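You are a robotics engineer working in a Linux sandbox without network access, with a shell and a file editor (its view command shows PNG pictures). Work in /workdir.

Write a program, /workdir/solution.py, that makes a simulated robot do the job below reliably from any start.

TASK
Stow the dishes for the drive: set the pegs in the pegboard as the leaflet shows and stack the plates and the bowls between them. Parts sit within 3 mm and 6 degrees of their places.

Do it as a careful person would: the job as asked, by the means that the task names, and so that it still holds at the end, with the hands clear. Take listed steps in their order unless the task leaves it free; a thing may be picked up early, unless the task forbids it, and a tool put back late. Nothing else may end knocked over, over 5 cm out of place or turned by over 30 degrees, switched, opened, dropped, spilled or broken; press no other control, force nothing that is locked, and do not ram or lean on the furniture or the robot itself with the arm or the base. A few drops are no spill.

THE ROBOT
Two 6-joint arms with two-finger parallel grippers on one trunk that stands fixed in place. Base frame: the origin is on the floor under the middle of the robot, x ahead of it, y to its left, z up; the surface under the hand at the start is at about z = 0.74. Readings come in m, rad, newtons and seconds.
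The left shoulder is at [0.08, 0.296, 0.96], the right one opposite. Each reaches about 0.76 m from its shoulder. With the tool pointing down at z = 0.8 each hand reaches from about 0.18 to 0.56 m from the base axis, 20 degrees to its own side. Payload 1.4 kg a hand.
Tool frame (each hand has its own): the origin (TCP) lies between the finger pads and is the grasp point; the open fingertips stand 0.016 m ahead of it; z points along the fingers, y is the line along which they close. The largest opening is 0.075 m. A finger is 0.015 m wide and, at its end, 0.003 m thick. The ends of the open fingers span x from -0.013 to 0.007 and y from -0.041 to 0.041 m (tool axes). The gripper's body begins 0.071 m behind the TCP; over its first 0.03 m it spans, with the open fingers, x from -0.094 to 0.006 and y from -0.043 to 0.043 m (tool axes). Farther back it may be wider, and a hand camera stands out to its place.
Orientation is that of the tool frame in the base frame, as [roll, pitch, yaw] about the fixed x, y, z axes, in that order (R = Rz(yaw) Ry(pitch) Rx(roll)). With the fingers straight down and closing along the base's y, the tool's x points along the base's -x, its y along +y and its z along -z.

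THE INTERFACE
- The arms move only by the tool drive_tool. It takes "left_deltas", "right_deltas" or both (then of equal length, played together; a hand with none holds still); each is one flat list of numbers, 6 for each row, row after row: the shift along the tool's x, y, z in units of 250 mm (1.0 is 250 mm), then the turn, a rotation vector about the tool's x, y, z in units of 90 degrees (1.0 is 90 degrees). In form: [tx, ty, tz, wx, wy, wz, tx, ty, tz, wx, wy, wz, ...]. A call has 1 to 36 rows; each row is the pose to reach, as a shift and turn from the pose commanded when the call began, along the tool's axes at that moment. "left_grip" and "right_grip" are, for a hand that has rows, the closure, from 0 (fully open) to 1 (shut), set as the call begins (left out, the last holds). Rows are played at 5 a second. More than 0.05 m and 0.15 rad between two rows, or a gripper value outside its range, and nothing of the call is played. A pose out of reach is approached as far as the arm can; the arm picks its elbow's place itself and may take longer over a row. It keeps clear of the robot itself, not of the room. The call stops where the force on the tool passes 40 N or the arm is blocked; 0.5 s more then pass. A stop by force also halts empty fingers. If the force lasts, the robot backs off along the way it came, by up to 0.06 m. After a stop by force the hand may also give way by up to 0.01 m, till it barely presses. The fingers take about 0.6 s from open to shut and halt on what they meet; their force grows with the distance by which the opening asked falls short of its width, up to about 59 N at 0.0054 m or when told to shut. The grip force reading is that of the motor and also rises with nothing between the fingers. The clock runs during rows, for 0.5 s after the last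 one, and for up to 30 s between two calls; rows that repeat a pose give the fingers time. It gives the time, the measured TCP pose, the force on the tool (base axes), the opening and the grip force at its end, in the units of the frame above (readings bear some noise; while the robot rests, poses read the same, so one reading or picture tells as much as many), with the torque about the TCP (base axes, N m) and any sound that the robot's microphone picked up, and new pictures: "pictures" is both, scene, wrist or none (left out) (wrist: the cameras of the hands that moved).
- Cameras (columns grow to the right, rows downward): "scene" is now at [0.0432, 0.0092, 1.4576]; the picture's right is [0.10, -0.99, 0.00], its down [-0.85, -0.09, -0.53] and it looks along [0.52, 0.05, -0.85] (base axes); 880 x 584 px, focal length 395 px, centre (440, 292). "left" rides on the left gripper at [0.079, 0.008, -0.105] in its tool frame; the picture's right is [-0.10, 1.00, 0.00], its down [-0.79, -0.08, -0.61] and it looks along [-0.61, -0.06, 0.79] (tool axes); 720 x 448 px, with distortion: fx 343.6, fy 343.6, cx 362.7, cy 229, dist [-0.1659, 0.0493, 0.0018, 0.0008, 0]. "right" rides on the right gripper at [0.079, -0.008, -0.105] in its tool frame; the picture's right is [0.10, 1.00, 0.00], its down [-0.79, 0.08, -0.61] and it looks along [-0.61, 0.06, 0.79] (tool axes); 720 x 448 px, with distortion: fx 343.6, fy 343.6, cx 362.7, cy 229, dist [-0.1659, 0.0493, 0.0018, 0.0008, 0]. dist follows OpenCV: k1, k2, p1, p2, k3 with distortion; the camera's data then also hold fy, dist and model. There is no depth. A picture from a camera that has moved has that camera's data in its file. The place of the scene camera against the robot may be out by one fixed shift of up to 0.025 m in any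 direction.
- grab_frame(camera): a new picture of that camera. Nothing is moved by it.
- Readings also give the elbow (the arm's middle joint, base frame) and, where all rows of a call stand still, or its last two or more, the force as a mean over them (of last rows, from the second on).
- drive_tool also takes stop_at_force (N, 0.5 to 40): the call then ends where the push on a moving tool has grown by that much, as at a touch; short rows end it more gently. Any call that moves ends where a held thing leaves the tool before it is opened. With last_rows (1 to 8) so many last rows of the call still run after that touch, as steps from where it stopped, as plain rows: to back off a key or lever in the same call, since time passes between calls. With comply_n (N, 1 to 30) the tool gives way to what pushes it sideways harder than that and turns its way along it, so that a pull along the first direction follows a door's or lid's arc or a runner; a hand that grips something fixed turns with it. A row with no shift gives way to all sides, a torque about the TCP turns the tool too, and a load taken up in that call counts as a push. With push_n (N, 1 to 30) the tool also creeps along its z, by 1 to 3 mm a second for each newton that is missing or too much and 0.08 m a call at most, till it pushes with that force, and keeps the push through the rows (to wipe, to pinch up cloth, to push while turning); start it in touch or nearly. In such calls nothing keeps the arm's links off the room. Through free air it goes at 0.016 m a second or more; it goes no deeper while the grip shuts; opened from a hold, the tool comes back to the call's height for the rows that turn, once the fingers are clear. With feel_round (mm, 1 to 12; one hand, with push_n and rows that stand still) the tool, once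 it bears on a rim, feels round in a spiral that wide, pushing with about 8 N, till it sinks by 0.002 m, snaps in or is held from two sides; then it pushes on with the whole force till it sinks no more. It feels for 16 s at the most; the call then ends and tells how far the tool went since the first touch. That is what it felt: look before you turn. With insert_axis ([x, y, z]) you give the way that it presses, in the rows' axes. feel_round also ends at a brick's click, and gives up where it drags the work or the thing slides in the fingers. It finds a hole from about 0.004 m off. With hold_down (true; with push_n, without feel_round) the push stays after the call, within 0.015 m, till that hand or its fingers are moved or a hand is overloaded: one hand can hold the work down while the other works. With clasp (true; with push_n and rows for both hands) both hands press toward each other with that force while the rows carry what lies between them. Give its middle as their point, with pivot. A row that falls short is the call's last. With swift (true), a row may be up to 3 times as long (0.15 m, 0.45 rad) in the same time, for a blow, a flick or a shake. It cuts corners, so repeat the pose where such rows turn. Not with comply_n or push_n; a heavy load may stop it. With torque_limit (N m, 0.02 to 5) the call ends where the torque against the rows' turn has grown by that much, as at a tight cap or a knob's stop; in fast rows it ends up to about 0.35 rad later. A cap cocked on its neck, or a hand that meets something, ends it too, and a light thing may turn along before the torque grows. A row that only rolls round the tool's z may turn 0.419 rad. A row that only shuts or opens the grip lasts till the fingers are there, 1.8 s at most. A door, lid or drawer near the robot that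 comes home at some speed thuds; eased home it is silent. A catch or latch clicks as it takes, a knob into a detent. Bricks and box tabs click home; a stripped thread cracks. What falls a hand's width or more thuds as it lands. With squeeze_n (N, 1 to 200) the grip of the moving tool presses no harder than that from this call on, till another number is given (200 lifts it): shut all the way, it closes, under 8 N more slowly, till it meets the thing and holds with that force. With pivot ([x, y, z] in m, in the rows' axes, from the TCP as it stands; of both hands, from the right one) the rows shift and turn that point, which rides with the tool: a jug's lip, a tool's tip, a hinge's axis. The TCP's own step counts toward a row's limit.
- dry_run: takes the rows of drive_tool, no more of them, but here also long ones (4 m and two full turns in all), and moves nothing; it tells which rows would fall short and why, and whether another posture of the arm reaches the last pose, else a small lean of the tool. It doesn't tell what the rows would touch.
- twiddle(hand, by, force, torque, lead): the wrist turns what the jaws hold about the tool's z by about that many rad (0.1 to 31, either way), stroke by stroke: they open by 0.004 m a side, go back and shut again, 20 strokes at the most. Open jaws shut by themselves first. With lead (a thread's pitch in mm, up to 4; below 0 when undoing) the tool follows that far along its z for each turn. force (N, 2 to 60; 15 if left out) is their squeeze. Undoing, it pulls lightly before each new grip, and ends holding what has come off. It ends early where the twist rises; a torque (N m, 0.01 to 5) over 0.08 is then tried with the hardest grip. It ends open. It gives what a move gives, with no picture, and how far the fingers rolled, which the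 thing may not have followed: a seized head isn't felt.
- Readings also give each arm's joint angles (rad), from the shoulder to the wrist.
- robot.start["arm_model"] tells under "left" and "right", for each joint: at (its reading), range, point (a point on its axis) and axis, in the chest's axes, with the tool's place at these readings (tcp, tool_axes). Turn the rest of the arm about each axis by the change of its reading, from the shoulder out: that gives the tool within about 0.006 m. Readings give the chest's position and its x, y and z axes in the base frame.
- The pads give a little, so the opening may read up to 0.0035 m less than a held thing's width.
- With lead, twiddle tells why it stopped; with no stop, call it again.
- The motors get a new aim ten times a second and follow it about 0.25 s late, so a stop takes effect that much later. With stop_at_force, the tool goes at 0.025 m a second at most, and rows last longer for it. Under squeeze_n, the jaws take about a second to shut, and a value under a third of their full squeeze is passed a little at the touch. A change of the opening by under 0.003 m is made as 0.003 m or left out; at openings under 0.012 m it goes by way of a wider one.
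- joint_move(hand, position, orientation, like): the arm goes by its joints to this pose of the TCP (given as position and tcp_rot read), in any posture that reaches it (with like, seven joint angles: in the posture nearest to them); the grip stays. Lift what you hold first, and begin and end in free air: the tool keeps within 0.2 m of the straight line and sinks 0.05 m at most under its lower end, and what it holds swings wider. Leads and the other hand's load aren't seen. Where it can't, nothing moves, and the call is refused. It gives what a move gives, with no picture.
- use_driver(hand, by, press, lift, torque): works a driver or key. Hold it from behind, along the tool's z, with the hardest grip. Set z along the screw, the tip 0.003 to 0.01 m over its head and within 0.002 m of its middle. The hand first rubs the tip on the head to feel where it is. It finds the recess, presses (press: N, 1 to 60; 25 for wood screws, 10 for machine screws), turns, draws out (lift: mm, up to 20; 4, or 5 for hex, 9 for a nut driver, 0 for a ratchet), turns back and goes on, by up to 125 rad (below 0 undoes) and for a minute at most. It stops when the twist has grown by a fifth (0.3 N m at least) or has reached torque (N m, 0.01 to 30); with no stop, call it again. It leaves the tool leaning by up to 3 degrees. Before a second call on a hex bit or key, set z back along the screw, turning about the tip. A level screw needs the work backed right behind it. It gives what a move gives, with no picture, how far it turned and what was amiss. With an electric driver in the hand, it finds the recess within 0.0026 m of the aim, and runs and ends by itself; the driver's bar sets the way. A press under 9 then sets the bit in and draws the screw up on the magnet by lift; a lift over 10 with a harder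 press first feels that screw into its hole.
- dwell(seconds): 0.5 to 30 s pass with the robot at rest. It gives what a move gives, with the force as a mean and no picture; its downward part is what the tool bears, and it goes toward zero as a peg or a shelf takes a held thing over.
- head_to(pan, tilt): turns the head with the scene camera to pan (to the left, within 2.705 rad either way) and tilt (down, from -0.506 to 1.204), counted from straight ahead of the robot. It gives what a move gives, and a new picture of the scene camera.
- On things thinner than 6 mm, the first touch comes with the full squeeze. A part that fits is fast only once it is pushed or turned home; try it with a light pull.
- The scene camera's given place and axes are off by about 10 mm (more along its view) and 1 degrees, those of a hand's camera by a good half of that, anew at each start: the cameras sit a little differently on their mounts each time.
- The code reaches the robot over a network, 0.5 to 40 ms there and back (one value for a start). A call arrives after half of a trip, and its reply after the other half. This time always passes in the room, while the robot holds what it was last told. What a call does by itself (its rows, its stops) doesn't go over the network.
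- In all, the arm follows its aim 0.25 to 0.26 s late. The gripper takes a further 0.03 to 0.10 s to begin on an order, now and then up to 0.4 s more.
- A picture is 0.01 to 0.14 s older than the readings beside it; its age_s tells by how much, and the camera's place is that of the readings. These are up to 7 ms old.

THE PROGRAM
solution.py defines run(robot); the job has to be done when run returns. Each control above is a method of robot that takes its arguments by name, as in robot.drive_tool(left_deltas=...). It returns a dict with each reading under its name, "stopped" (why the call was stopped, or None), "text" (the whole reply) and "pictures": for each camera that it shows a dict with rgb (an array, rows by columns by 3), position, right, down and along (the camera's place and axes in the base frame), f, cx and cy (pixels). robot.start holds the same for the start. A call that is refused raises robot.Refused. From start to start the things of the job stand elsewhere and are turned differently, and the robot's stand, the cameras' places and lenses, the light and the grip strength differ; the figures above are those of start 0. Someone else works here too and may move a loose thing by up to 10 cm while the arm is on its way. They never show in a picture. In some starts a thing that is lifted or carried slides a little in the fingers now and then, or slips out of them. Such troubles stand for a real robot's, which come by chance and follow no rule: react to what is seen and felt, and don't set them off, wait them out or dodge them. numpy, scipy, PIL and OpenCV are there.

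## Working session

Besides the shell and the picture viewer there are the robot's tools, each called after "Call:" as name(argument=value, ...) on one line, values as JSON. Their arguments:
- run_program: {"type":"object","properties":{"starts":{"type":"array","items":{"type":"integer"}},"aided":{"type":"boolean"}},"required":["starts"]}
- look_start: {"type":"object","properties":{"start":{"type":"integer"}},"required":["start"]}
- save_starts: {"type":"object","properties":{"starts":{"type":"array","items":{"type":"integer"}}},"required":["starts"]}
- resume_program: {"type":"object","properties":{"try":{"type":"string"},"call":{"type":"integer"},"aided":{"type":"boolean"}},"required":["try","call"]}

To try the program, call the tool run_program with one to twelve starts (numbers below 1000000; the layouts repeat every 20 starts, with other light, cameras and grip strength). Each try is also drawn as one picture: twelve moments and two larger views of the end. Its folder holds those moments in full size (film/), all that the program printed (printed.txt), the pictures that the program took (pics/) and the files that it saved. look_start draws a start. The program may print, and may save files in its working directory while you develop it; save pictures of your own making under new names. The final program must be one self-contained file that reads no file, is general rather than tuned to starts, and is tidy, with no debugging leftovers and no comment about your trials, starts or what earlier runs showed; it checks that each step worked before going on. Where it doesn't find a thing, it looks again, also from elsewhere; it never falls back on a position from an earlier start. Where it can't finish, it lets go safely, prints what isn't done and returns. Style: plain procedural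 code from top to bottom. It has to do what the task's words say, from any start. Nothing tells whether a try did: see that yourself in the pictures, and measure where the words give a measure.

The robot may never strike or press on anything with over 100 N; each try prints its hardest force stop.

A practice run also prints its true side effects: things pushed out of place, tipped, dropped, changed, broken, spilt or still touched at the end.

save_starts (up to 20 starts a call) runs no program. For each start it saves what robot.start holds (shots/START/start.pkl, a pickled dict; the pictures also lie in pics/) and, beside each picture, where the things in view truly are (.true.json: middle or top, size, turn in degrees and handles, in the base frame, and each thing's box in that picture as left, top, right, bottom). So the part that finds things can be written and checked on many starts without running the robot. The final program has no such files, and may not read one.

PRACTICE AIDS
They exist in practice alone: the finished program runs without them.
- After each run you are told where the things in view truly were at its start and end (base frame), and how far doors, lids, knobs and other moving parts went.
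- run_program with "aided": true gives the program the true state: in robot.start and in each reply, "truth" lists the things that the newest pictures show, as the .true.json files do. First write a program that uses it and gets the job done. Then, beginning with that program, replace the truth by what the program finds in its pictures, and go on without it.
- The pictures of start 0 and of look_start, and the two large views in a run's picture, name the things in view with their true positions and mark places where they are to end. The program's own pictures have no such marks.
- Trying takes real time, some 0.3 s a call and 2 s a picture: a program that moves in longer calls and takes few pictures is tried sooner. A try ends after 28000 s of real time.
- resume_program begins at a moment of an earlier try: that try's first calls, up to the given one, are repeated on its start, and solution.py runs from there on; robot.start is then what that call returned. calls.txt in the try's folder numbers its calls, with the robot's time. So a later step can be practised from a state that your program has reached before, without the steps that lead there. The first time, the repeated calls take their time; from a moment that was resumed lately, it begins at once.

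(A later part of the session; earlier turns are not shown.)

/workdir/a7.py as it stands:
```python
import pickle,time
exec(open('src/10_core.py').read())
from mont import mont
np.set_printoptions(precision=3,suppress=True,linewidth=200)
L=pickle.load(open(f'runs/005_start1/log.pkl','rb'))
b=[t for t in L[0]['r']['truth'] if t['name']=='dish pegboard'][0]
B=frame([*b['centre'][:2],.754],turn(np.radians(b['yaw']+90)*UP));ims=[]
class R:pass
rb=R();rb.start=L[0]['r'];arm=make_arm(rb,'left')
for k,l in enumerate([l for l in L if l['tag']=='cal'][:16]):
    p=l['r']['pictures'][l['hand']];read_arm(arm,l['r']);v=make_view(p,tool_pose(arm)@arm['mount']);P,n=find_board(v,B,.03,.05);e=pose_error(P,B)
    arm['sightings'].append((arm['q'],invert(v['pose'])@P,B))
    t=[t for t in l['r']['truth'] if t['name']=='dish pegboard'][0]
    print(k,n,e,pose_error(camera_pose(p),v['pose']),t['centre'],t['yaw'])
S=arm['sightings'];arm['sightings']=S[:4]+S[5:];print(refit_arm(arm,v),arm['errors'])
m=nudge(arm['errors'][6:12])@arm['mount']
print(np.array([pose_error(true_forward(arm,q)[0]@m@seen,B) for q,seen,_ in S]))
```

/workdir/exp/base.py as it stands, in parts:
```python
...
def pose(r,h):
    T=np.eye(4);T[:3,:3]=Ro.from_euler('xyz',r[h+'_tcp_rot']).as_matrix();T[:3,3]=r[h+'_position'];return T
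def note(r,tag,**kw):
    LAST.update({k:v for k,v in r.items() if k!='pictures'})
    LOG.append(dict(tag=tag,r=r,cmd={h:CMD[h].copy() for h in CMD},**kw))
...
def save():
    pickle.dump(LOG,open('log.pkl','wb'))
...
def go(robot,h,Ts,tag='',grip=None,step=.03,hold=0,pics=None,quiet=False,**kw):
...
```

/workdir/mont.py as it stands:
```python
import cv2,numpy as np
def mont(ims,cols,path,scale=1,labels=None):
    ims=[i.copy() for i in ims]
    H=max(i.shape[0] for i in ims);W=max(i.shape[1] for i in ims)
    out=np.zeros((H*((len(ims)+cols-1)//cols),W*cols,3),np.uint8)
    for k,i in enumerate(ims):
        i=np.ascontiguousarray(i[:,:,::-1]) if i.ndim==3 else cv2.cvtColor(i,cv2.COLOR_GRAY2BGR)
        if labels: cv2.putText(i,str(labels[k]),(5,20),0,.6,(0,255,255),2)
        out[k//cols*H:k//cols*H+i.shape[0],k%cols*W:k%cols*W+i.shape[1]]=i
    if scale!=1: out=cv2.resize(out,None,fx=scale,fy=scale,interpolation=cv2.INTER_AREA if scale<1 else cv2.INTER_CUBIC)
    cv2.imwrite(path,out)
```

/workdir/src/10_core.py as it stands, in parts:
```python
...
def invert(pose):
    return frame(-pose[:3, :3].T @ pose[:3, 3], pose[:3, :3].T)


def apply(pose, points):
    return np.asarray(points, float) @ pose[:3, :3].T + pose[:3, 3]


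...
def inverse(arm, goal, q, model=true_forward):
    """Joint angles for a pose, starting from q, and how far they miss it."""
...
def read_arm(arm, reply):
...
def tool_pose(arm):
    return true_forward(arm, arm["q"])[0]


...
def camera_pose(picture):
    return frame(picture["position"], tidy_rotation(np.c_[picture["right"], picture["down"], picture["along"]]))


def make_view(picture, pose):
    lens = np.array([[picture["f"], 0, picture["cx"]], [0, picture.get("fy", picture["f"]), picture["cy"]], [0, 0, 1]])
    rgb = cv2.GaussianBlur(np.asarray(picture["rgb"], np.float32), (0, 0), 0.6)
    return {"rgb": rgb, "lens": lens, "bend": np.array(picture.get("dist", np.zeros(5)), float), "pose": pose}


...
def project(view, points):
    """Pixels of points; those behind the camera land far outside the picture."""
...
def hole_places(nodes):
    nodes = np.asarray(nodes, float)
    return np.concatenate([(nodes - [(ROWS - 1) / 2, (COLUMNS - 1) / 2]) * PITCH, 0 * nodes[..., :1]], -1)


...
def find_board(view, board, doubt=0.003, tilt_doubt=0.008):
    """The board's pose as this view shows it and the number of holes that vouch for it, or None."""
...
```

```bash
cd /workdir; cat >> a7.py <<'E'
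print('----')
C=[l for l in L if l['tag']=='cal'][:16];qp=S[0][0]
for (q,seen,_),l in zip(S,C):
    T=B@invert(m@seen);print(np.round(1000*(inverse(arm,T,q)[0]-q)),q,np.sign(q-qp),l['r']['left_force'],l['r']['left_gripper_width']);qp=q
p=C[4]['r']['pictures']['left'];v=make_view(p,camera_pose(p));P,n=find_board(v,B,.03,.05);im=p['rgb'].copy()
for u in project(v,apply(P,hole_places(np.mgrid[:4,:8].reshape(2,-1).T))):cv2.circle(im,tuple(np.int32(u+.5)),1,(0,255,255),1)
mont([im],1,'tmp/a.png',1.5)
E
python3 a7.py | sed -n '/----/,$p'
```

```text
----
[-3. -0. -3. -2.  2.  4.] [ 0.489  0.925  0.879  1.335  1.515 -0.135] [0. 0. 0. 0. 0. 0.] [-9.6, 5.1, -2.9] 0.0749
[-2.  6.  0. -2.  2. -3.] [ 0.836  0.549  1.555  0.639  1.635 -0.438] [ 1. -1.  1. -1.  1. -1.] [6.2, -6.2, -0.6] 0.0381
[  5.  -3.   7. -10.   6.   5.] [0.608 0.962 0.677 1.383 1.578 0.429] [-1.  1. -1.  1. -1.  1.] [-11.8, 8.1, -5.0] 0.0
[  3. -57. 111. -60.   2.   3.] [ 0.263  1.024  0.651  1.302  1.137 -0.7  ] [-1.  1. -1. -1. -1. -1.] [-6.9, 1.3, -3.3] 0.0745
[  0.   3. -64.  -1.   2.  -3.] [0.672 0.541 1.544 0.706 1.595 0.22 ] [ 1. -1.  1. -1.  1.  1.] [7.0, -4.7, 1.0] 0.0745
[ 5. -4. -1.  1.  4.  5.] [ 0.391  0.814  0.953  1.152  1.459 -0.138] [-1.  1. -1.  1. -1. -1.] [-10.9, 4.9, -2.5] 0.0378
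[-1. -1. -0.  2. -7.  0.] [0.401 0.637 1.45  0.717 1.552 0.709] [ 1. -1.  1. -1.  1.  1.] [11.4, -2.3, 0.4] 0.0
[-1. -4.  7. -2.  2.  4.] [ 0.619  0.994  0.694  1.212  1.834 -0.147] [ 1.  1. -1.  1.  1. -1.] [-12.1, 9.1, -3.0] 0.0745
[ 6. -4.  2. -1.  2.  3.] [ 0.317  0.332  1.748  0.739  1.443 -0.15 ] [-1. -1.  1. -1. -1. -1.] [7.0, -2.0, 0.8] 0.0745
[-3. -1. -1.  2.  4. -7.] [0.635 0.632 1.525 0.408 1.419 0.01 ] [ 1.  1. -1. -1. -1.  1.] [-5.2, 6.0, 0.8] 0.0374
[ 4.  1. -9.  6. -1.  3.] [ 0.525  0.748  1.23   0.972  1.534 -0.044] [-1.  1. -1.  1.  1. -1.] [-10.3, 4.6, -2.1] 0.0
[  5. -13.  15.  -8.   5.  -0.] [ 0.387  0.918  0.83   0.968  1.307 -0.182] [-1.  1. -1. -1. -1. -1.] [-12.6, 4.4, -2.4] 0.0749
[-1.  6. -5.  3. -0. -1.] [0.639 0.853 1.119 0.983 1.389 0.52 ] [ 1. -1.  1.  1.  1.  1.] [7.2, -4.3, -1.3] 0.0749
[-3. -9. 22. -9.  3. -2.] [0.665 1.037 0.67  1.218 1.308 0.351] [ 1.  1. -1.  1. -1. -1.] [-4.7, 4.7, -2.1] 0.0381
[-1.  7. -3.  2.  1. -4.] [0.724 0.951 0.887 1.045 1.343 0.354] [ 1. -1.  1. -1.  1.  1.] [9.5, -7.9, 1.3] 0.0
[ 2.  5. -2. -4.  2. -0.] [ 0.649  0.85   1.161  0.88   1.709 -1.201] [-1. -1.  1. -1.  1. -1.] [8.0, -8.6, -1.1] 0.0749
```

View /workdir/tmp/a.png

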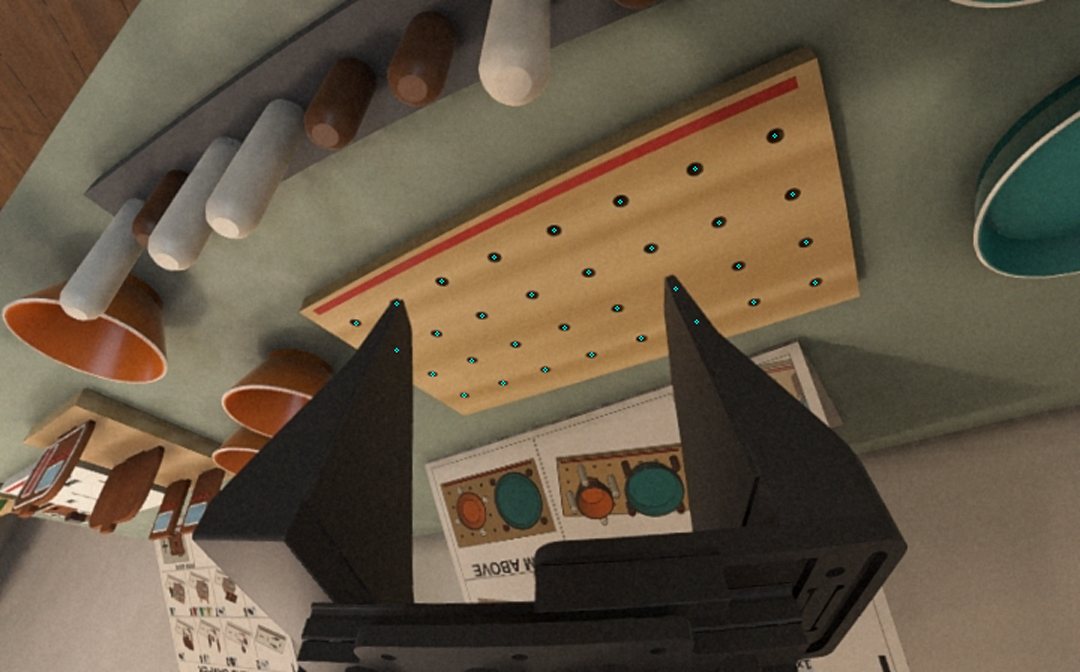

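```bash
cd /workdir; sed -n 7,11p runs/005_start1/calls.txt; cat > exp/e5.py <<'E'
def run(robot):
    for h in('left','right'): CMD[h]=pose(robot.start,h)
    note(robot.start,'start');h='left'
    T=CMD[h].copy()
    go(robot,h,T,'a',hold=3,pics='wrist')
    go(robot,h,T,'a',hold=10,pics='wrist')
    for d in ([0,0,.01],[0,0,.02],[0,0,.04],[0,0,.0],[-.03,0,.0],[.03,0,.0]):
        A=T.copy();A[:3,3]+=d
        go(robot,h,A,'a',hold=3,pics='wrist')
    save()
E
cat exp/base.py exp/e5.py > solution.py
```

```text
7 15.1 s drive_tool
8 18.1 s drive_tool
9 20.6 s drive_tool
10 23.0 s drive_tool
11 25.7 s drive_tool
```

Call:
resume_program(try="005_start1", call=9)

```text
start 1: the program ran to its end; ended at 33 s after 8 calls; force stops 0; side effects: none; picture: runs/007_start1/film.png
truly, at the start (base frame, m): dish pegboard middle [0.552, -0.03, 0.747], turned -91.0 degrees; short peg middle [0.386, 0.086, 0.771], turned -98.0 degrees; short peg middle [0.375, 0.007, 0.771], turned -98.0 degrees; short peg middle [0.37, -0.033, 0.771], turned -98.0 degrees; short peg middle [0.354, -0.152, 0.771], turned -98.0 degrees; tall peg middle [0.381, 0.046, 0.786], turned -98.0 degrees; tall peg middle [0.365, -0.073, 0.786], turned -98.0 degrees; tall peg middle [0.36, -0.112, 0.786], turned -98.0 degrees; tall peg middle [0.349, -0.192, 0.786], turned -98.0 degrees; camping plate middle [0.404, 0.231, 0.755], turned -89.0 degrees; camping plate middle [0.596, 0.268, 0.755], turned -78.0 degrees; camping bowl middle [0.376, -0.312, 0.764], turned -87.0 degrees; camping bowl middle [0.578, -0.414, 0.764], turned -80.0 degrees; camping bowl middle [0.519, -0.28, 0.764], turned -93.0 degrees; peg holder middle [0.367, -0.053, 0.748], turned -98.0 degrees
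truly, at the end (base frame, m): dish pegboard middle [0.552, -0.03, 0.747], turned -91.0 degrees; short peg middle [0.386, 0.086, 0.771], turned -98.0 degrees; short peg middle [0.375, 0.007, 0.771], turned -98.0 degrees; short peg middle [0.37, -0.033, 0.771], turned -98.0 degrees; short peg middle [0.354, -0.152, 0.771], turned -98.0 degrees; tall peg middle [0.381, 0.046, 0.786], turned -98.0 degrees; tall peg middle [0.365, -0.073, 0.786], turned -98.0 degrees; tall peg middle [0.36, -0.112, 0.786], turned -98.0 degrees; tall peg middle [0.349, -0.192, 0.786], turned -98.0 degrees; camping plate middle [0.404, 0.231, 0.755], turned -89.0 degrees; camping plate middle [0.596, 0.268, 0.755], turned -78.0 degrees; camping bowl middle [0.376, -0.312, 0.764], turned -87.0 degrees; camping bowl middle [0.578, -0.414, 0.764], turned -80.0 degrees; camping bowl middle [0.519, -0.28, 0.764], turned -93.0 degrees; peg holder middle [0.367, -0.053, 0.748], turned -98.0 degrees; door side cookie middle [0.44, -0.615, 0.801], turned -90.0 degrees
1 a left t 21.9 pos [0.3998 0.0225 0.8755] err [-1.9  1.  -2.2] [0.24 0.39 0.02] F [7.0, -4.7, 0.7] w 0.0745 0.1 None
2 a left t 24.7 pos [0.3996 0.0227 0.8755] err [-2.1  1.2 -2.2] [0.24 0.39 0.02] F [7.3, -4.5, -0.6] w 0.0745 0.1 None
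3 a left t 26.0 pos [0.3988 0.0235 0.8776] err [ -2.9   2.  -10.1] [0.29 0.5  0.02] F [3.0, -1.8, -3.7] w 0.0745 0.1 None
4 a left t 27.3 pos [0.3963 0.0253 0.8853] err [ -5.4   3.8 -12.4] [0.68 0.82 0.15] F [0.6, 0.6, -3.7] w 0.0745 0.0 None
5 a left t 28.6 pos [0.3971 0.0247 0.9071] err [ -4.6   3.2 -10.6] [0.46 0.61 0.17] F [0.3, 1.3, -5.2] w 0.0745 0.0 None
6 a left t 30.2 pos [0.4015 0.0209 0.8887] err [-0.2 -0.6 11. ] [-0.82 -1.01  0.22] F [2.7, -1.6, 3.0] w 0.0745 0.0 None
7 a left t 31.5 pos [0.3712 0.0239 0.8749] err [-0.5  2.4 -2.8] [0.29 0.37 0.27] F [6.6, -5.4, -0.2] w 0.0745 0.1 None
8 a left t 33.0 pos [0.4317 0.0247 0.8877] err [ 0.   3.2 10. ] [-0.51 -2.03  1.58] F [-7.5, 5.7, -2.2] w 0.0745 0.0 None
```

```bash
cd /workdir; cat > a8.py <<'E'
exec(open('a7.py').read().split("print('----')")[0].replace('print(','(lambda *a:0)('))
L=pickle.load(open(f'runs/007_start1/log.pkl','rb'))
for l in L:
    if 'left' not in l['r']['pictures']:continue
    p=l['r']['pictures']['left'];read_arm(arm,l['r']);v=make_view(p,tool_pose(arm)@m);P,n=find_board(v,B,.03,.05);seen=invert(v['pose'])@P
    T=B@invert(m@seen);print(n,np.round(1000*(inverse(arm,T,arm['q'])[0]-arm['q'])),arm['q'],l['r']['left_force'])
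E
python3 a8.py
```

```text
28 [  1.   4. -64.  -1.   1.  -3.] [0.671 0.54  1.544 0.706 1.595 0.219] [7.4, -5.3, 0.3]
25 [ 1.  4. -1.  1. -1. -1.] [0.672 0.541 1.552 0.705 1.595 0.22 ] [7.0, -4.7, 0.7]
25 [ 1.  5. -2.  1. -0. -1.] [0.672 0.539 1.553 0.705 1.595 0.22 ] [7.3, -4.5, -0.6]
25 [ 1.  5. -1. -2. -0. -1.] [0.672 0.534 1.552 0.714 1.595 0.221] [3.0, -1.8, -3.7]
25 [ 1.  6. -2. -1. -2. -1.] [0.672 0.522 1.538 0.749 1.596 0.222] [0.6, 0.6, -3.7]
27 [ 1.  6. -4.  1. -1.  1.] [0.672 0.504 1.478 0.822 1.597 0.222] [0.3, 1.3, -5.2]
27 [ 1.  3. -3.  2.  1. -0.] [0.672 0.508 1.553 0.705 1.597 0.223] [2.7, -1.6, 3.0]
24 [-1.  5. -1.  1. -1. -1.] [0.714 0.457 1.681 0.661 1.611 0.264] [6.6, -5.4, -0.2]
28 [ 6.  3. -7.  5.  5.  1.] [0.63  0.584 1.441 0.731 1.604 0.201] [-7.5, 5.7, -2.2]
```

```bash
cd /workdir && ls -la . src exp runs tmp | head -120 && wc -l src/* exp/*
```

```text
.:
total 80
drwxr-xr-x  9 agent agent 4096 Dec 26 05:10 .
drwxr-xr-x 22 root  root  4096 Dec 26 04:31 ..
-rw-r--r--  1 agent agent 3791 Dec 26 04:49 a1.py
-rw-r--r--  1 agent agent  854 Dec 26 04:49 a2.py
-rw-r--r--  1 agent agent 1166 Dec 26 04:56 a3.py
-rw-r--r--  1 agent agent 1589 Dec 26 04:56 a4.py
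-rw-r--r--  1 agent agent 1105 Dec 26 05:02 a5.py
-rw-r--r--  1 agent agent 1631 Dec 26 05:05 a6.py
-rw-r--r--  1 agent agent 1517 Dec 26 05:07 a7.py
-rw-r--r--  1 agent agent  456 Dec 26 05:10 a8.py
drwxr-xr-x  2 agent agent 4096 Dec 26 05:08 exp
-rw-r--r--  1 agent agent 2130 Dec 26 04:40 kin.py
-rw-r--r--  1 agent agent  657 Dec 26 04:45 mont.py
drwxr-xr-x  2 agent agent 4096 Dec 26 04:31 pics
drwxr-xr-x 11 agent agent 4096 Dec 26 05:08 runs
drwxr-xr-x 22 agent agent 4096 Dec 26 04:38 shots
-rw-r--r--  1 agent agent 3901 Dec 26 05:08 solution.py
drwxr-xr-x  2 agent agent 4096 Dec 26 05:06 src
drwxr-xr-x  3 agent agent 4096 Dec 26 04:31 start0
drwxr-xr-x  2 agent agent 4096 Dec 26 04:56 tmp

exp:
total 32
drwxr-xr-x 2 agent agent 4096 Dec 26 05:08 .
drwxr-xr-x 9 agent agent 4096 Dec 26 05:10 ..
-rw-r--r-- 1 agent agent 3519 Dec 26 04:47 base.py
-rw-r--r-- 1 agent agent 1426 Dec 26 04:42 e1.py
-rw-r--r-- 1 agent agent  535 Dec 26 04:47 e2.py
-rw-r--r-- 1 agent agent 1208 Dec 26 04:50 e3.py
-rw-r--r-- 1 agent agent 1162 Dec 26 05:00 e4.py
-rw-r--r-- 1 agent agent  382 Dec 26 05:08 e5.py

runs:
total 44
drwxr-xr-x 11 agent agent 4096 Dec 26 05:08 .
drwxr-xr-x  9 agent agent 4096 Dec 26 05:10 ..
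drwxr-xr-x  3 agent agent 4096 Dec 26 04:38 002_start1
drwxr-xr-x  4 agent agent 4096 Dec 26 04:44 003_start0
drwxr-xr-x  4 agent agent 4096 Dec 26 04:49 004_start0
drwxr-xr-x  4 agent agent 4096 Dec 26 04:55 005_start0
drwxr-xr-x  4 agent agent 4096 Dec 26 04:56 005_start1
drwxr-xr-x  4 agent agent 4096 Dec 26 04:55 005_start11
drwxr-xr-x  4 agent agent 4096 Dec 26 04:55 005_start13
drwxr-xr-x  4 agent agent 4096 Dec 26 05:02 006_start0
drwxr-xr-x  4 agent agent 4096 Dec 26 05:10 007_start1

src:
total 32
drwxr-xr-x 2 agent agent  4096 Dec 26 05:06 .
drwxr-xr-x 9 agent agent  4096 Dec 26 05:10 ..
-rw-r--r-- 1 agent agent 20671 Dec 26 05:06 10_core.py

tmp:
total 15460
drwxr-xr-x 2 agent agent    4096 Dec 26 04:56 .
drwxr-xr-x 9 agent agent    4096 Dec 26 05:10 ..
-rw-r--r-- 1 agent agent  972573 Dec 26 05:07 a.png
-rw-r--r-- 1 agent agent  712580 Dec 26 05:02 b.png
-rw-r--r-- 1 agent agent   90050 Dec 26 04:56 cal.pkl
-rw-r--r-- 1 agent agent 2953749 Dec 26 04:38 m0.png
-rw-r--r-- 1 agent agent 2619296 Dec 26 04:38 m12.png
-rw-r--r-- 1 agent agent 2694063 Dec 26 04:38 m16.png
-rw-r--r-- 1 agent agent 2894744 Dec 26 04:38 m4.png
-rw-r--r-- 1 agent agent 2872184 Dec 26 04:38 m8.png
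  462 src/10_core.py
   68 exp/base.py
   25 exp/e1.py
   15 exp/e2.py
   23 exp/e3.py
   17 exp/e4.py
   10 exp/e5.py
  620 total
```

```bash
cd /workdir && cat src/10_core.py
```

```text
"""Stow the dishes: set the pegs as the leaflet shows, then stack the plates and bowls between them.

The grid of holes in the pegboard is the yardstick for everything. Each arm calibrates its joints and
its camera against it, and every grasp and placing is guided and checked by the hand's camera.
"""
import cv2
import numpy as np
from scipy.optimize import least_squares

# The kit (m). Board frame: origin in the middle of its top, x away from the red stripe, y to the left.
TABLE_Z = 0.74
BOARD_Z = 0.754
PITCH = 0.04
HOLE_RADIUS = 0.004
ROWS, COLUMNS = 4, 8

# The arms.
JOINTS = [0, 1, 3, 4, 5, 6]
DEAD_BAND = np.array([0.004, 0.018, 0.013, 0.014, 0.011, 0.011])
FULL_OPENING = 0.075
FINGERTIP = np.array([0.0052, 0.002, 0.016])
UP = np.array([0.0, 0.0, 1.0])


class Trouble(Exception):
    """A step did not work out."""


# ---------------------------------------------------------------- geometry

def turn(vector):
    return cv2.Rodrigues(np.array(vector, float))[0]


def turn_vector(matrix):
    axis = np.array([matrix[2, 1] - matrix[1, 2], matrix[0, 2] - matrix[2, 0], matrix[1, 0] - matrix[0, 1]]) / 2
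    size = np.linalg.norm(axis)
    return axis * np.arctan2(size, (np.trace(matrix) - 1) / 2) / max(size, 1e-12)


def frame(position=(0, 0, 0), rotation=np.eye(3)):
    pose = np.eye(4)
    pose[:3, :3] = rotation
    pose[:3, 3] = position
    return pose


def nudge(six):
    """The pose made of a shift and a rotation vector."""
    return frame(six[:3], turn(six[3:]))


def invert(pose):
    return frame(-pose[:3, :3].T @ pose[:3, 3], pose[:3, :3].T)


def apply(pose, points):
    return np.asarray(points, float) @ pose[:3, :3].T + pose[:3, 3]


def shifted(pose, shift):
    return frame(pose[:3, 3] + shift, pose[:3, :3])


def unit(vector):
    return vector / np.maximum(np.linalg.norm(vector, axis=-1, keepdims=True), 1e-12)


def tidy_rotation(matrix):
    left, _, right = np.linalg.svd(matrix)
    return left @ right


def heading(pose):
    return np.arctan2(pose[1, 0], pose[0, 0])


def hand_pose(position, yaw, tilt, roll=0.0):
    """Fingers down, swung by tilt toward the direction yaw and by roll toward its left."""
    return frame(position, turn(yaw * UP) @ turn([roll, 0, 0]) @ turn([0, -tilt, 0]) @ np.diag([-1.0, 1.0, -1.0]))


def between(start, end, share):
    rotation = start[:3, :3] @ turn(share * turn_vector(start[:3, :3].T @ end[:3, :3]))
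    return frame(start[:3, 3] + share * (end[:3, 3] - start[:3, 3]), rotation)


# ---------------------------------------------------------------- kinematics

def make_arm(robot, name):
    model = robot.start["arm_model"][name]
    chest = np.array(robot.start["chest position"])
    arm = {
        "robot": robot, "name": name, "side": 1 if name == "left" else -1,
        "zero": np.array(model["at"])[JOINTS], "range": np.array(model["range"])[JOINTS],
        "points": np.array(model["point"])[JOINTS] + chest, "axes": unit(np.array(model["axis"])[JOINTS]),
        "tool": frame(model["tcp"] + chest, tidy_rotation(np.array(model["tool_axes"]).T)),
        "lag": np.zeros(6), "band": DEAD_BAND.copy(), "link": np.array(model["at"])[JOINTS],
        "errors": np.zeros(18), "sightings": [], "tips": None,
    }
    read_arm(arm, robot.start)
    arm["mount"] = invert(forward(arm, arm["q"])[0]) @ camera_pose(robot.start["pictures"][name])
    return arm


def forward(arm, q):
    """Tool pose and Jacobian at the joint angles q."""
    chain, points, axes = np.eye(4), [], []
    for point, axis, angle in zip(arm["points"], arm["axes"], q - arm["zero"]):
        points.append(apply(chain, point))
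        axes.append(chain[:3, :3] @ axis)
        rotation = turn(axis * angle)
        chain = chain @ frame(point - rotation @ point, rotation)
    pose, axes = chain @ arm["tool"], np.array(axes)
    return pose, np.vstack([np.cross(axes, pose[:3, 3] - np.array(points)).T, axes.T])


def true_forward(arm, q, errors=None):
    """As forward, with the calibrated errors: joint offsets, sag under gravity and the place of the stand."""
    errors = arm["errors"] if errors is None else errors
    pose, jacobian = forward(arm, q)
    weight = pose[:3, :3] @ [-0.04, 0.0, -0.12]
    load = -jacobian[2] - np.cross(jacobian[3:].T, weight)[:, 2]
    sag = np.array([0.0, errors[12], 0.02 + errors[13], 0.1 + errors[14], 0.1 + errors[14], 0.0])
    pose, jacobian = forward(arm, q + errors[:6] + sag * load)
    return shifted(pose, errors[15:18]), jacobian


def pose_error(goal, pose):
    return np.r_[goal[:3, 3] - pose[:3, 3], turn_vector(goal[:3, :3] @ pose[:3, :3].T)]


def inverse(arm, goal, q, model=true_forward):
    """Joint angles for a pose, starting from q, and how far they miss it."""
    scale = np.array([1, 1, 1, 0.2, 0.2, 0.2])
    for _ in range(25):
        pose, jacobian = model(arm, q)
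        miss, jacobian = scale * pose_error(goal, pose), scale[:, None] * jacobian
        if np.linalg.norm(miss) < 5e-5:
            break
        step = np.linalg.solve(jacobian.T @ jacobian + 2e-5 * np.eye(6), jacobian.T @ miss)
        q = np.clip(q + step / max(1.0, np.abs(step).max() / 0.5), *arm["range"].T)
    return q, np.linalg.norm(miss)


def read_arm(arm, reply):
    name = arm["name"]
    roll, pitch, yaw = reply[name + "_tcp_rot"]
    pose = frame(reply[name + "_position"], turn(yaw * UP) @ turn([0, pitch, 0]) @ turn([roll, 0, 0]))
    q = np.array(reply[name + "_joint angles"])[JOINTS]
    reached, jacobian = forward(arm, q)
    scale = np.array([5, 5, 5, 1, 1, 1.0])
    jacobian = scale[:, None] * jacobian
    arm["q"] = q + np.linalg.solve(jacobian.T @ jacobian + np.eye(6), jacobian.T @ (scale * pose_error(pose, reached)))
    arm["opening"] = reply[name + "_gripper_width"]
    arm["force"] = np.array(reply[name + "_force"])


def tool_pose(arm):
    return true_forward(arm, arm["q"])[0]


# ---------------------------------------------------------------- motion

def drive(arm, path, opening=None, rest=3, **options):
    """Play joint angles as rows, with each joint's aim led by its dead band of friction."""
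    name, start, lag = arm["name"], arm["q"], arm["lag"]
    origin = invert(forward(arm, start + lag)[0])
    rows, last, last_pose, run_up = [], start, np.eye(4), np.zeros(6)
    for q in path:
        step = q - last
        moves = np.abs(step) > 0.0005
        run_up = np.where(moves & (step * run_up < 0), 0.0, run_up) + step
        lag = np.where(moves, arm["band"] * np.sign(step), lag)
        pose = origin @ forward(arm, q + lag)[0]
        gap = pose_error(pose, last_pose)
        count = int(max(np.linalg.norm(gap[:3]) / 0.048, np.linalg.norm(gap[3:]) / 0.145)) + 1
        rows += [between(last_pose, pose, (k + 1) / count) for k in range(count)]
        last, last_pose = q, pose
    rows += [last_pose] * rest
    if opening is not None:
        options[name + "_grip"] = float(np.clip(1 - opening / FULL_OPENING, 0, 1))
    done = np.eye(4)
    for first in range(0, len(rows), 36):
        part = [invert(done) @ row for row in rows[first:first + 36]]
        deltas = [np.r_[row[:3, 3] / 0.25, turn_vector(row[:3, :3]) / (np.pi / 2)] for row in part]
        reply = arm["robot"].drive_tool(**{name + "_deltas": np.ravel(deltas).tolist()}, **options)
        done = done @ part[-1]
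        read_arm(arm, reply)
        if reply["stopped"] or "out of reach" in reply["text"]:
            arm["lag"] = np.zeros(6)
            raise Trouble(f"the {name} arm was held up ({reply['stopped'] or 'out of reach'})")
    slid = (arm["q"] - last + run_up) * np.sign(run_up) > 0.003
    slid &= np.abs(run_up) > 0.003
    slid &= (last - arm["q"]) * np.sign(run_up) > -0.004
    excess = last + lag - arm["q"]
    arm["lag"] = np.where(slid, arm["band"] * np.sign(run_up), np.clip(excess, -arm["band"], arm["band"]))
    return reply


def plan_path(arm, goals, stride, q=None):
    """Joint angles along straight lines through the goals."""
    q = arm["q"] if q is None else q
    pose, path = true_forward(arm, q)[0], []
    for goal in goals:
        gap = pose_error(goal, pose)
        count = int(max(np.linalg.norm(gap[:3]) / stride, np.linalg.norm(gap[3:]) / (4 * stride))) + 1
        for k in range(count):
            q, miss = inverse(arm, between(pose, goal, (k + 1) / count), q)
            path.append(q)
        if miss > 0.003:
            raise Trouble(f"a pose is out of the {arm['name']} arm's reach")
        pose = goal
    return path


def move(arm, *goals, stride=0.025, **options):
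    return drive(arm, plan_path(arm, goals, stride), **options)


def settle(arm, goal, point=(0, 0, 0), within=0.0006, tries=6):
    """Creep until a point of the tool is where the goal puts it. Returns the distance left."""
    for attempt in range(tries + 1):
        pose, jacobian = true_forward(arm, arm["q"])
        miss = np.r_[apply(goal, point) - apply(pose, point), pose_error(goal, pose)[3:]]
        if attempt == tries or (np.linalg.norm(miss[:3]) < within and np.linalg.norm(miss[3:]) < 0.02):
            return np.linalg.norm(miss[:3])
        jacobian[:3] += np.cross(jacobian[3:].T, pose[:3, :3] @ point).T
        scale = np.array([1, 1, 1, 0.04, 0.04, 0.04])
        jacobian, miss = scale[:, None] * jacobian, scale * miss
        cost = np.full(6, 0.01)
        for _ in range(3):
            step = np.linalg.solve(jacobian.T @ jacobian + np.diag(cost ** 2), jacobian.T @ miss)
            cost = np.maximum(cost, np.where(step * arm["lag"] < 0, [0.15, 0.15, 0.1, 0.03, 0.02, 0.02], 0))
        before, slack = arm["q"], arm["band"] - arm["lag"] * np.sign(step)
        drive(arm, [before + step / 2, before + step], rest=2)
        short = (step - (arm["q"] - before)) * np.sign(step)
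        stuck = short > 0.7 * np.abs(step)
        tested = (np.abs(step) > 0.001) & ((slack > arm["band"]) | stuck)
        change = np.where(stuck, np.maximum(short, 0.003), short) / 2
        arm["band"] = np.clip(arm["band"] + tested * np.clip(change, -0.005, 0.005), 0.4 * DEAD_BAND, 2.5 * DEAD_BAND)
        arm["lag"] = np.where(np.abs(step) > 0.001, np.where(stuck, arm["lag"], arm["band"] * np.sign(step)), arm["lag"])


def park(arm):
    """Fold the arm beside the trunk, out of the head's view."""
    side = arm["side"]
    lifted = hand_pose([0.27, 0.3 * side, 0.97], 0.0, 0.15)
    move(arm, lifted, hand_pose([0.18, 0.39 * side, 1.0], 0.65 * side, 0.0), rest=1)


# ---------------------------------------------------------------- cameras

def camera_pose(picture):
    return frame(picture["position"], tidy_rotation(np.c_[picture["right"], picture["down"], picture["along"]]))


def make_view(picture, pose):
    lens = np.array([[picture["f"], 0, picture["cx"]], [0, picture.get("fy", picture["f"]), picture["cy"]], [0, 0, 1]])
    rgb = cv2.GaussianBlur(np.asarray(picture["rgb"], np.float32), (0, 0), 0.6)
    return {"rgb": rgb, "lens": lens, "bend": np.array(picture.get("dist", np.zeros(5)), float), "pose": pose}


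def hand_view(arm):
    picture = arm["robot"].grab_frame(camera=arm["name"])["pictures"][arm["name"]]
    view = make_view(picture, tool_pose(arm) @ nudge(arm["errors"][6:12]) @ arm["mount"])
    view["tool"] = tool_pose(arm)
    return view


def project(view, points):
    """Pixels of points; those behind the camera land far outside the picture."""
    local = apply(invert(view["pose"]), points)
    flat = local[..., :2] / np.maximum(local[..., 2:], 1e-3)
    x, y = np.moveaxis(np.clip(flat, -5, 5), -1, 0)
    k1, k2, p1, p2, k3 = view["bend"]
    r2 = x * x + y * y
    gain = 1 + r2 * (k1 + r2 * (k2 + r2 * k3))
    u = x * gain + 2 * p1 * x * y + p2 * (r2 + 2 * x * x)
    v = y * gain + 2 * p2 * x * y + p1 * (r2 + 2 * y * y)
    return np.stack([u, v], -1) * np.diag(view["lens"])[:2] + view["lens"][:2, 2]


def rays(view, pixels):
    pixels = np.asarray(pixels, float).reshape(-1, 1, 2)
    flat = cv2.undistortPointsIter(pixels, view["lens"], view["bend"], None, None, (cv2.TERM_CRITERIA_COUNT, 20, 0))
    return np.c_[flat[:, 0], np.ones(len(flat))] @ view["pose"][:3, :3].T


def on_plane(view, pixels, plane):
    """Where the pixels' rays meet the x-y plane of a frame, in that frame."""
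    eye, directions = apply(invert(plane), view["pose"][:3, 3]), rays(view, pixels) @ plane[:3, :3]
    return eye + directions * eye[2] / np.maximum(-directions[:, 2:], 1e-3)


def in_picture(view, pixels, margin=3):
    height, width = view["rgb"].shape[:2]
    return np.all((pixels >= margin) & (pixels <= [width - 1 - margin, height - 1 - margin]), axis=-1)


def sample(image, pixels):
    """Interpolated values of an image at an array of pixels."""
    grid = np.asarray(pixels, np.float32).reshape(-1, pixels.shape[-2], 2)
    values = cv2.remap(image, grid[..., 0], grid[..., 1], cv2.INTER_LINEAR, borderMode=cv2.BORDER_REPLICATE)
    return values.reshape(pixels.shape[:-1] + image.shape[2:])


def seen_as(view, points, test):
    pixels = project(view, points)
    return test(sample(view["rgb"], pixels)) & in_picture(view, pixels)


def is_wood(rgb):
    red, green, blue = np.moveaxis(rgb, -1, 0)
    return (red > 1.35 * blue) & (green > 0.6 * red) & (green < 0.95 * red) & (red > 45)


def is_table(rgb):
    red, green, blue = np.moveaxis(rgb, -1, 0)
    return (green > 0.96 * red) & (green > 1.06 * blue) & (green < 1.4 * red) & (green > 45)


# ---------------------------------------------------------------- the board

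def hole_places(nodes):
    nodes = np.asarray(nodes, float)
    return np.concatenate([(nodes - [(ROWS - 1) / 2, (COLUMNS - 1) / 2]) * PITCH, 0 * nodes[..., :1]], -1)


def nearest_nodes(points):
    exact = points[:, :2] / PITCH + [(ROWS - 1) / 2, (COLUMNS - 1) / 2]
    return np.round(exact), np.linalg.norm(exact - np.round(exact), axis=1) * PITCH


def find_holes(view, board):
    """Pixels of the dark spots in wood that would be as large as a hole if they lay at the board's height."""
    rgb = view["rgb"]
    span = 41 if view["pose"][2, 3] < 1.25 else 11
    ratio = rgb[..., 0] / np.maximum(cv2.morphologyEx(rgb[..., 0], cv2.MORPH_CLOSE, np.ones((span, span))), 1)
    _, labels, boxes, _ = cv2.connectedComponentsWithStats((ratio < (0.55 if span > 11 else 0.7)).astype(np.uint8))
    wood, spots = is_wood(rgb), []
    for label, (x, y, width, height, area) in enumerate(boxes):
        corners = np.array([[x, y], [x + width - 1, y + height - 1]])
        if area < 3 or max(width, height) > span or not in_picture(view, corners, 3).all():
            continue
        window = np.s_[y - 3:y + height + 3, x - 3:x + width + 3]
        spot = (labels[window] == label).astype(np.uint8)
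        near = cv2.dilate(spot, np.ones((3, 3))) > 0
        ring = (cv2.dilate(spot, np.ones((7, 7))) > 0) & ~near
        if wood[window][ring].mean() < 0.93:
            continue
        red = rgb[window][..., 0]
        darkness = np.clip((0.85 - red / np.median(red[ring])) / 0.4, 0, 1) * near
        moments = cv2.moments(darkness.astype(np.float32))
        if moments["m00"] > 1.5:
            spots.append([x - 3 + moments["m10"] / moments["m00"], y - 3 + moments["m01"] / moments["m00"], moments["m00"]])
    if not spots:
        return np.zeros((0, 2))
    spots = np.array(spots)
    middle, across, along = (on_plane(view, spots[:, :2] + step, board) for step in ([0, 0], [1, 0], [0, 1]))
    size = np.sqrt(spots[:, 2] * np.abs(np.cross(across - middle, along - middle)[:, 2]) / np.pi) / HOLE_RADIUS
    return spots[(size > 0.7) & (size < 1.35), :2]


def fit_holes(view, pixels, nodes, prior, spread):
    """The board's pose near a prior that best explains the holes, and each hole's error in pixels."""
    def misses(x):
        return project(view, apply(prior @ nudge(x * spread), hole_places(nodes))) - pixels
    x = least_squares(lambda x: np.r_[misses(x).ravel() / 0.3, x], np.zeros(6), loss="soft_l1", max_nfev=30).x
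    return prior @ nudge(x * spread), np.linalg.norm(misses(x), axis=1)


def grow_lattice(view, pixels, seed, board, spread):
    """Match holes to an endless grid, outward from one of them."""
    points = on_plane(view, pixels, board)
    board = board @ frame(points[seed] - hole_places(nearest_nodes(points)[0][seed]))
    pose, distance = board, np.linalg.norm(points - points[seed], axis=1)
    for reach, slack in ((1.6, 0.012), (3.0, 0.01), (9.0, 0.008), (9.0, 0.003)):
        nodes, off = nearest_nodes(on_plane(view, pixels, pose))
        used = (distance < reach * PITCH) & (off < slack)
        if used.sum() < 3:
            return pose, nodes[:0], np.inf
        pose, errors = fit_holes(view, pixels[used], nodes[used], board, spread)
    return pose, nodes[used], np.median(errors)


def find_board(view, board, doubt=0.003, tilt_doubt=0.008):
    """The board's pose as this view shows it and the number of holes that vouch for it, or None."""
    pixels = find_holes(view, board)
    if len(pixels) < 4:
        return None, 0
    points = on_plane(view, pixels, board)
    steps = (points[:, None] - points[None]) @ [1, 1j, 0]
    neighbours = np.abs(np.abs(steps) / PITCH - 1) < 0.2
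    if neighbours.sum() >= 12:
        twist = np.angle(np.sum(steps[neighbours] ** 4)) / 4
        board = board @ nudge([0, 0, 0, 0, 0, twist * (abs(twist) > 0.05)])
    spread = np.array([doubt, doubt, 0.4 * tilt_doubt, tilt_doubt, tilt_doubt, 3 * doubt])
    seeds = np.argsort(-neighbours.sum(1), kind="stable")[:6:2]
    pose, nodes, error = max((grow_lattice(view, pixels, seed, board, spread) for seed in seeds), key=lambda fit: len(fit[1]))
    if len(nodes) < 4 or error > 0.6:
        return None, 0
    inside = hole_places(np.mgrid[:ROWS, :COLUMNS].reshape(2, -1).T)
    beside = hole_places([(row, column) for row in range(ROWS) for column in (-1.2, COLUMNS + 0.2)]
                         + [(row, column) for row in (-1.4, ROWS + 0.2) for column in range(COLUMNS)])
    choices = []
    for shift in np.mgrid[-9:10, -9:10].reshape(2, -1).T:
        count = np.all((nodes >= shift) & (nodes < shift + [ROWS, COLUMNS]), axis=1).sum()
        if count < 0.5 * len(nodes):
            continue
        option = pose @ frame(np.r_[shift * PITCH, 0])
        astray = seen_as(view, apply(option, inside), is_table).sum() + seen_as(view, apply(option, beside), is_wood).sum()
        choices.append((count - astray - 30 * np.linalg.norm(option[:2, 3] - board[:2, 3]), count, option))
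    if not choices:
        return None, 0
    _, count, pose = max(choices, key=lambda choice: choice[0])
    return pose, count


def level(pose, height):
    return frame([pose[0, 3], pose[1, 3], height], turn(heading(pose) * UP))


# ---------------------------------------------------------------- calibration

def fingertip_places(opening):
    return np.array([FINGERTIP * [1, side, 1] + [0, side * opening / 2, 0] for side in (-1, 1)])


def find_fingertips(arm, views):
    """Pixels of the two open fingertips: the ends of what is dark in all the views."""
    brightest = np.max([view["rgb"][..., 0] for view in views], axis=0)
    tips = []
    for guess in project({**views[0], "pose": arm["mount"]}, fingertip_places(FULL_OPENING)):
        left, top = np.round(guess).astype(int) - 36
        window = cv2.resize(brightest[top:top + 72, left:left + 72], None, fx=4, fy=4, interpolation=cv2.INTER_LINEAR)
        dark, light = np.percentile(window, [3, 50])
        _, labels, boxes, _ = cv2.connectedComponentsWithStats((window < 0.6 * dark + 0.4 * light).astype(np.uint8))
        rows, columns = np.nonzero(labels == 1 + np.argmax(boxes[1:, 4]))
        end = rows < rows.min() + 12
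        tips.append([left + (columns[end].mean() - 1.5) / 4, top + (rows.min() - 2) / 4])
    return np.array(tips)


def refit_arm(arm, view):
    """Fit the arm's errors to its sightings of the board and of its own fingertips. Returns the worst miss."""
    spread = np.r_[[0.03, 0.015, 0.015, 0.035, 0.03, 0.035], [0.005] * 3, [0.008] * 3, [0.01, 0.015, 0.03], [0.02, 0.02, 0.003]]

    def misses(errors):
        mount = nudge(errors[6:12]) @ arm["mount"]
        return np.array([pose_error(true_forward(arm, q, errors)[0] @ mount @ seen, board) * [1, 1, 1, 0.25, 0.25, 0.25]
                         for q, seen, board in arm["sightings"]])

    def residuals(x):
        tips = np.zeros(0)
        if arm["tips"] is not None:
            mount = nudge((x * spread)[6:12]) @ arm["mount"]
            tips = project({**view, "pose": mount}, fingertip_places(FULL_OPENING)) - arm["tips"]
        return np.r_[misses(x * spread).ravel() / 0.001, tips.ravel() / 0.7, x]

    arm["errors"] = least_squares(residuals, arm["errors"] / spread, max_nfev=12).x * spread
    return np.linalg.norm(misses(arm["errors"]), axis=1).max()
```

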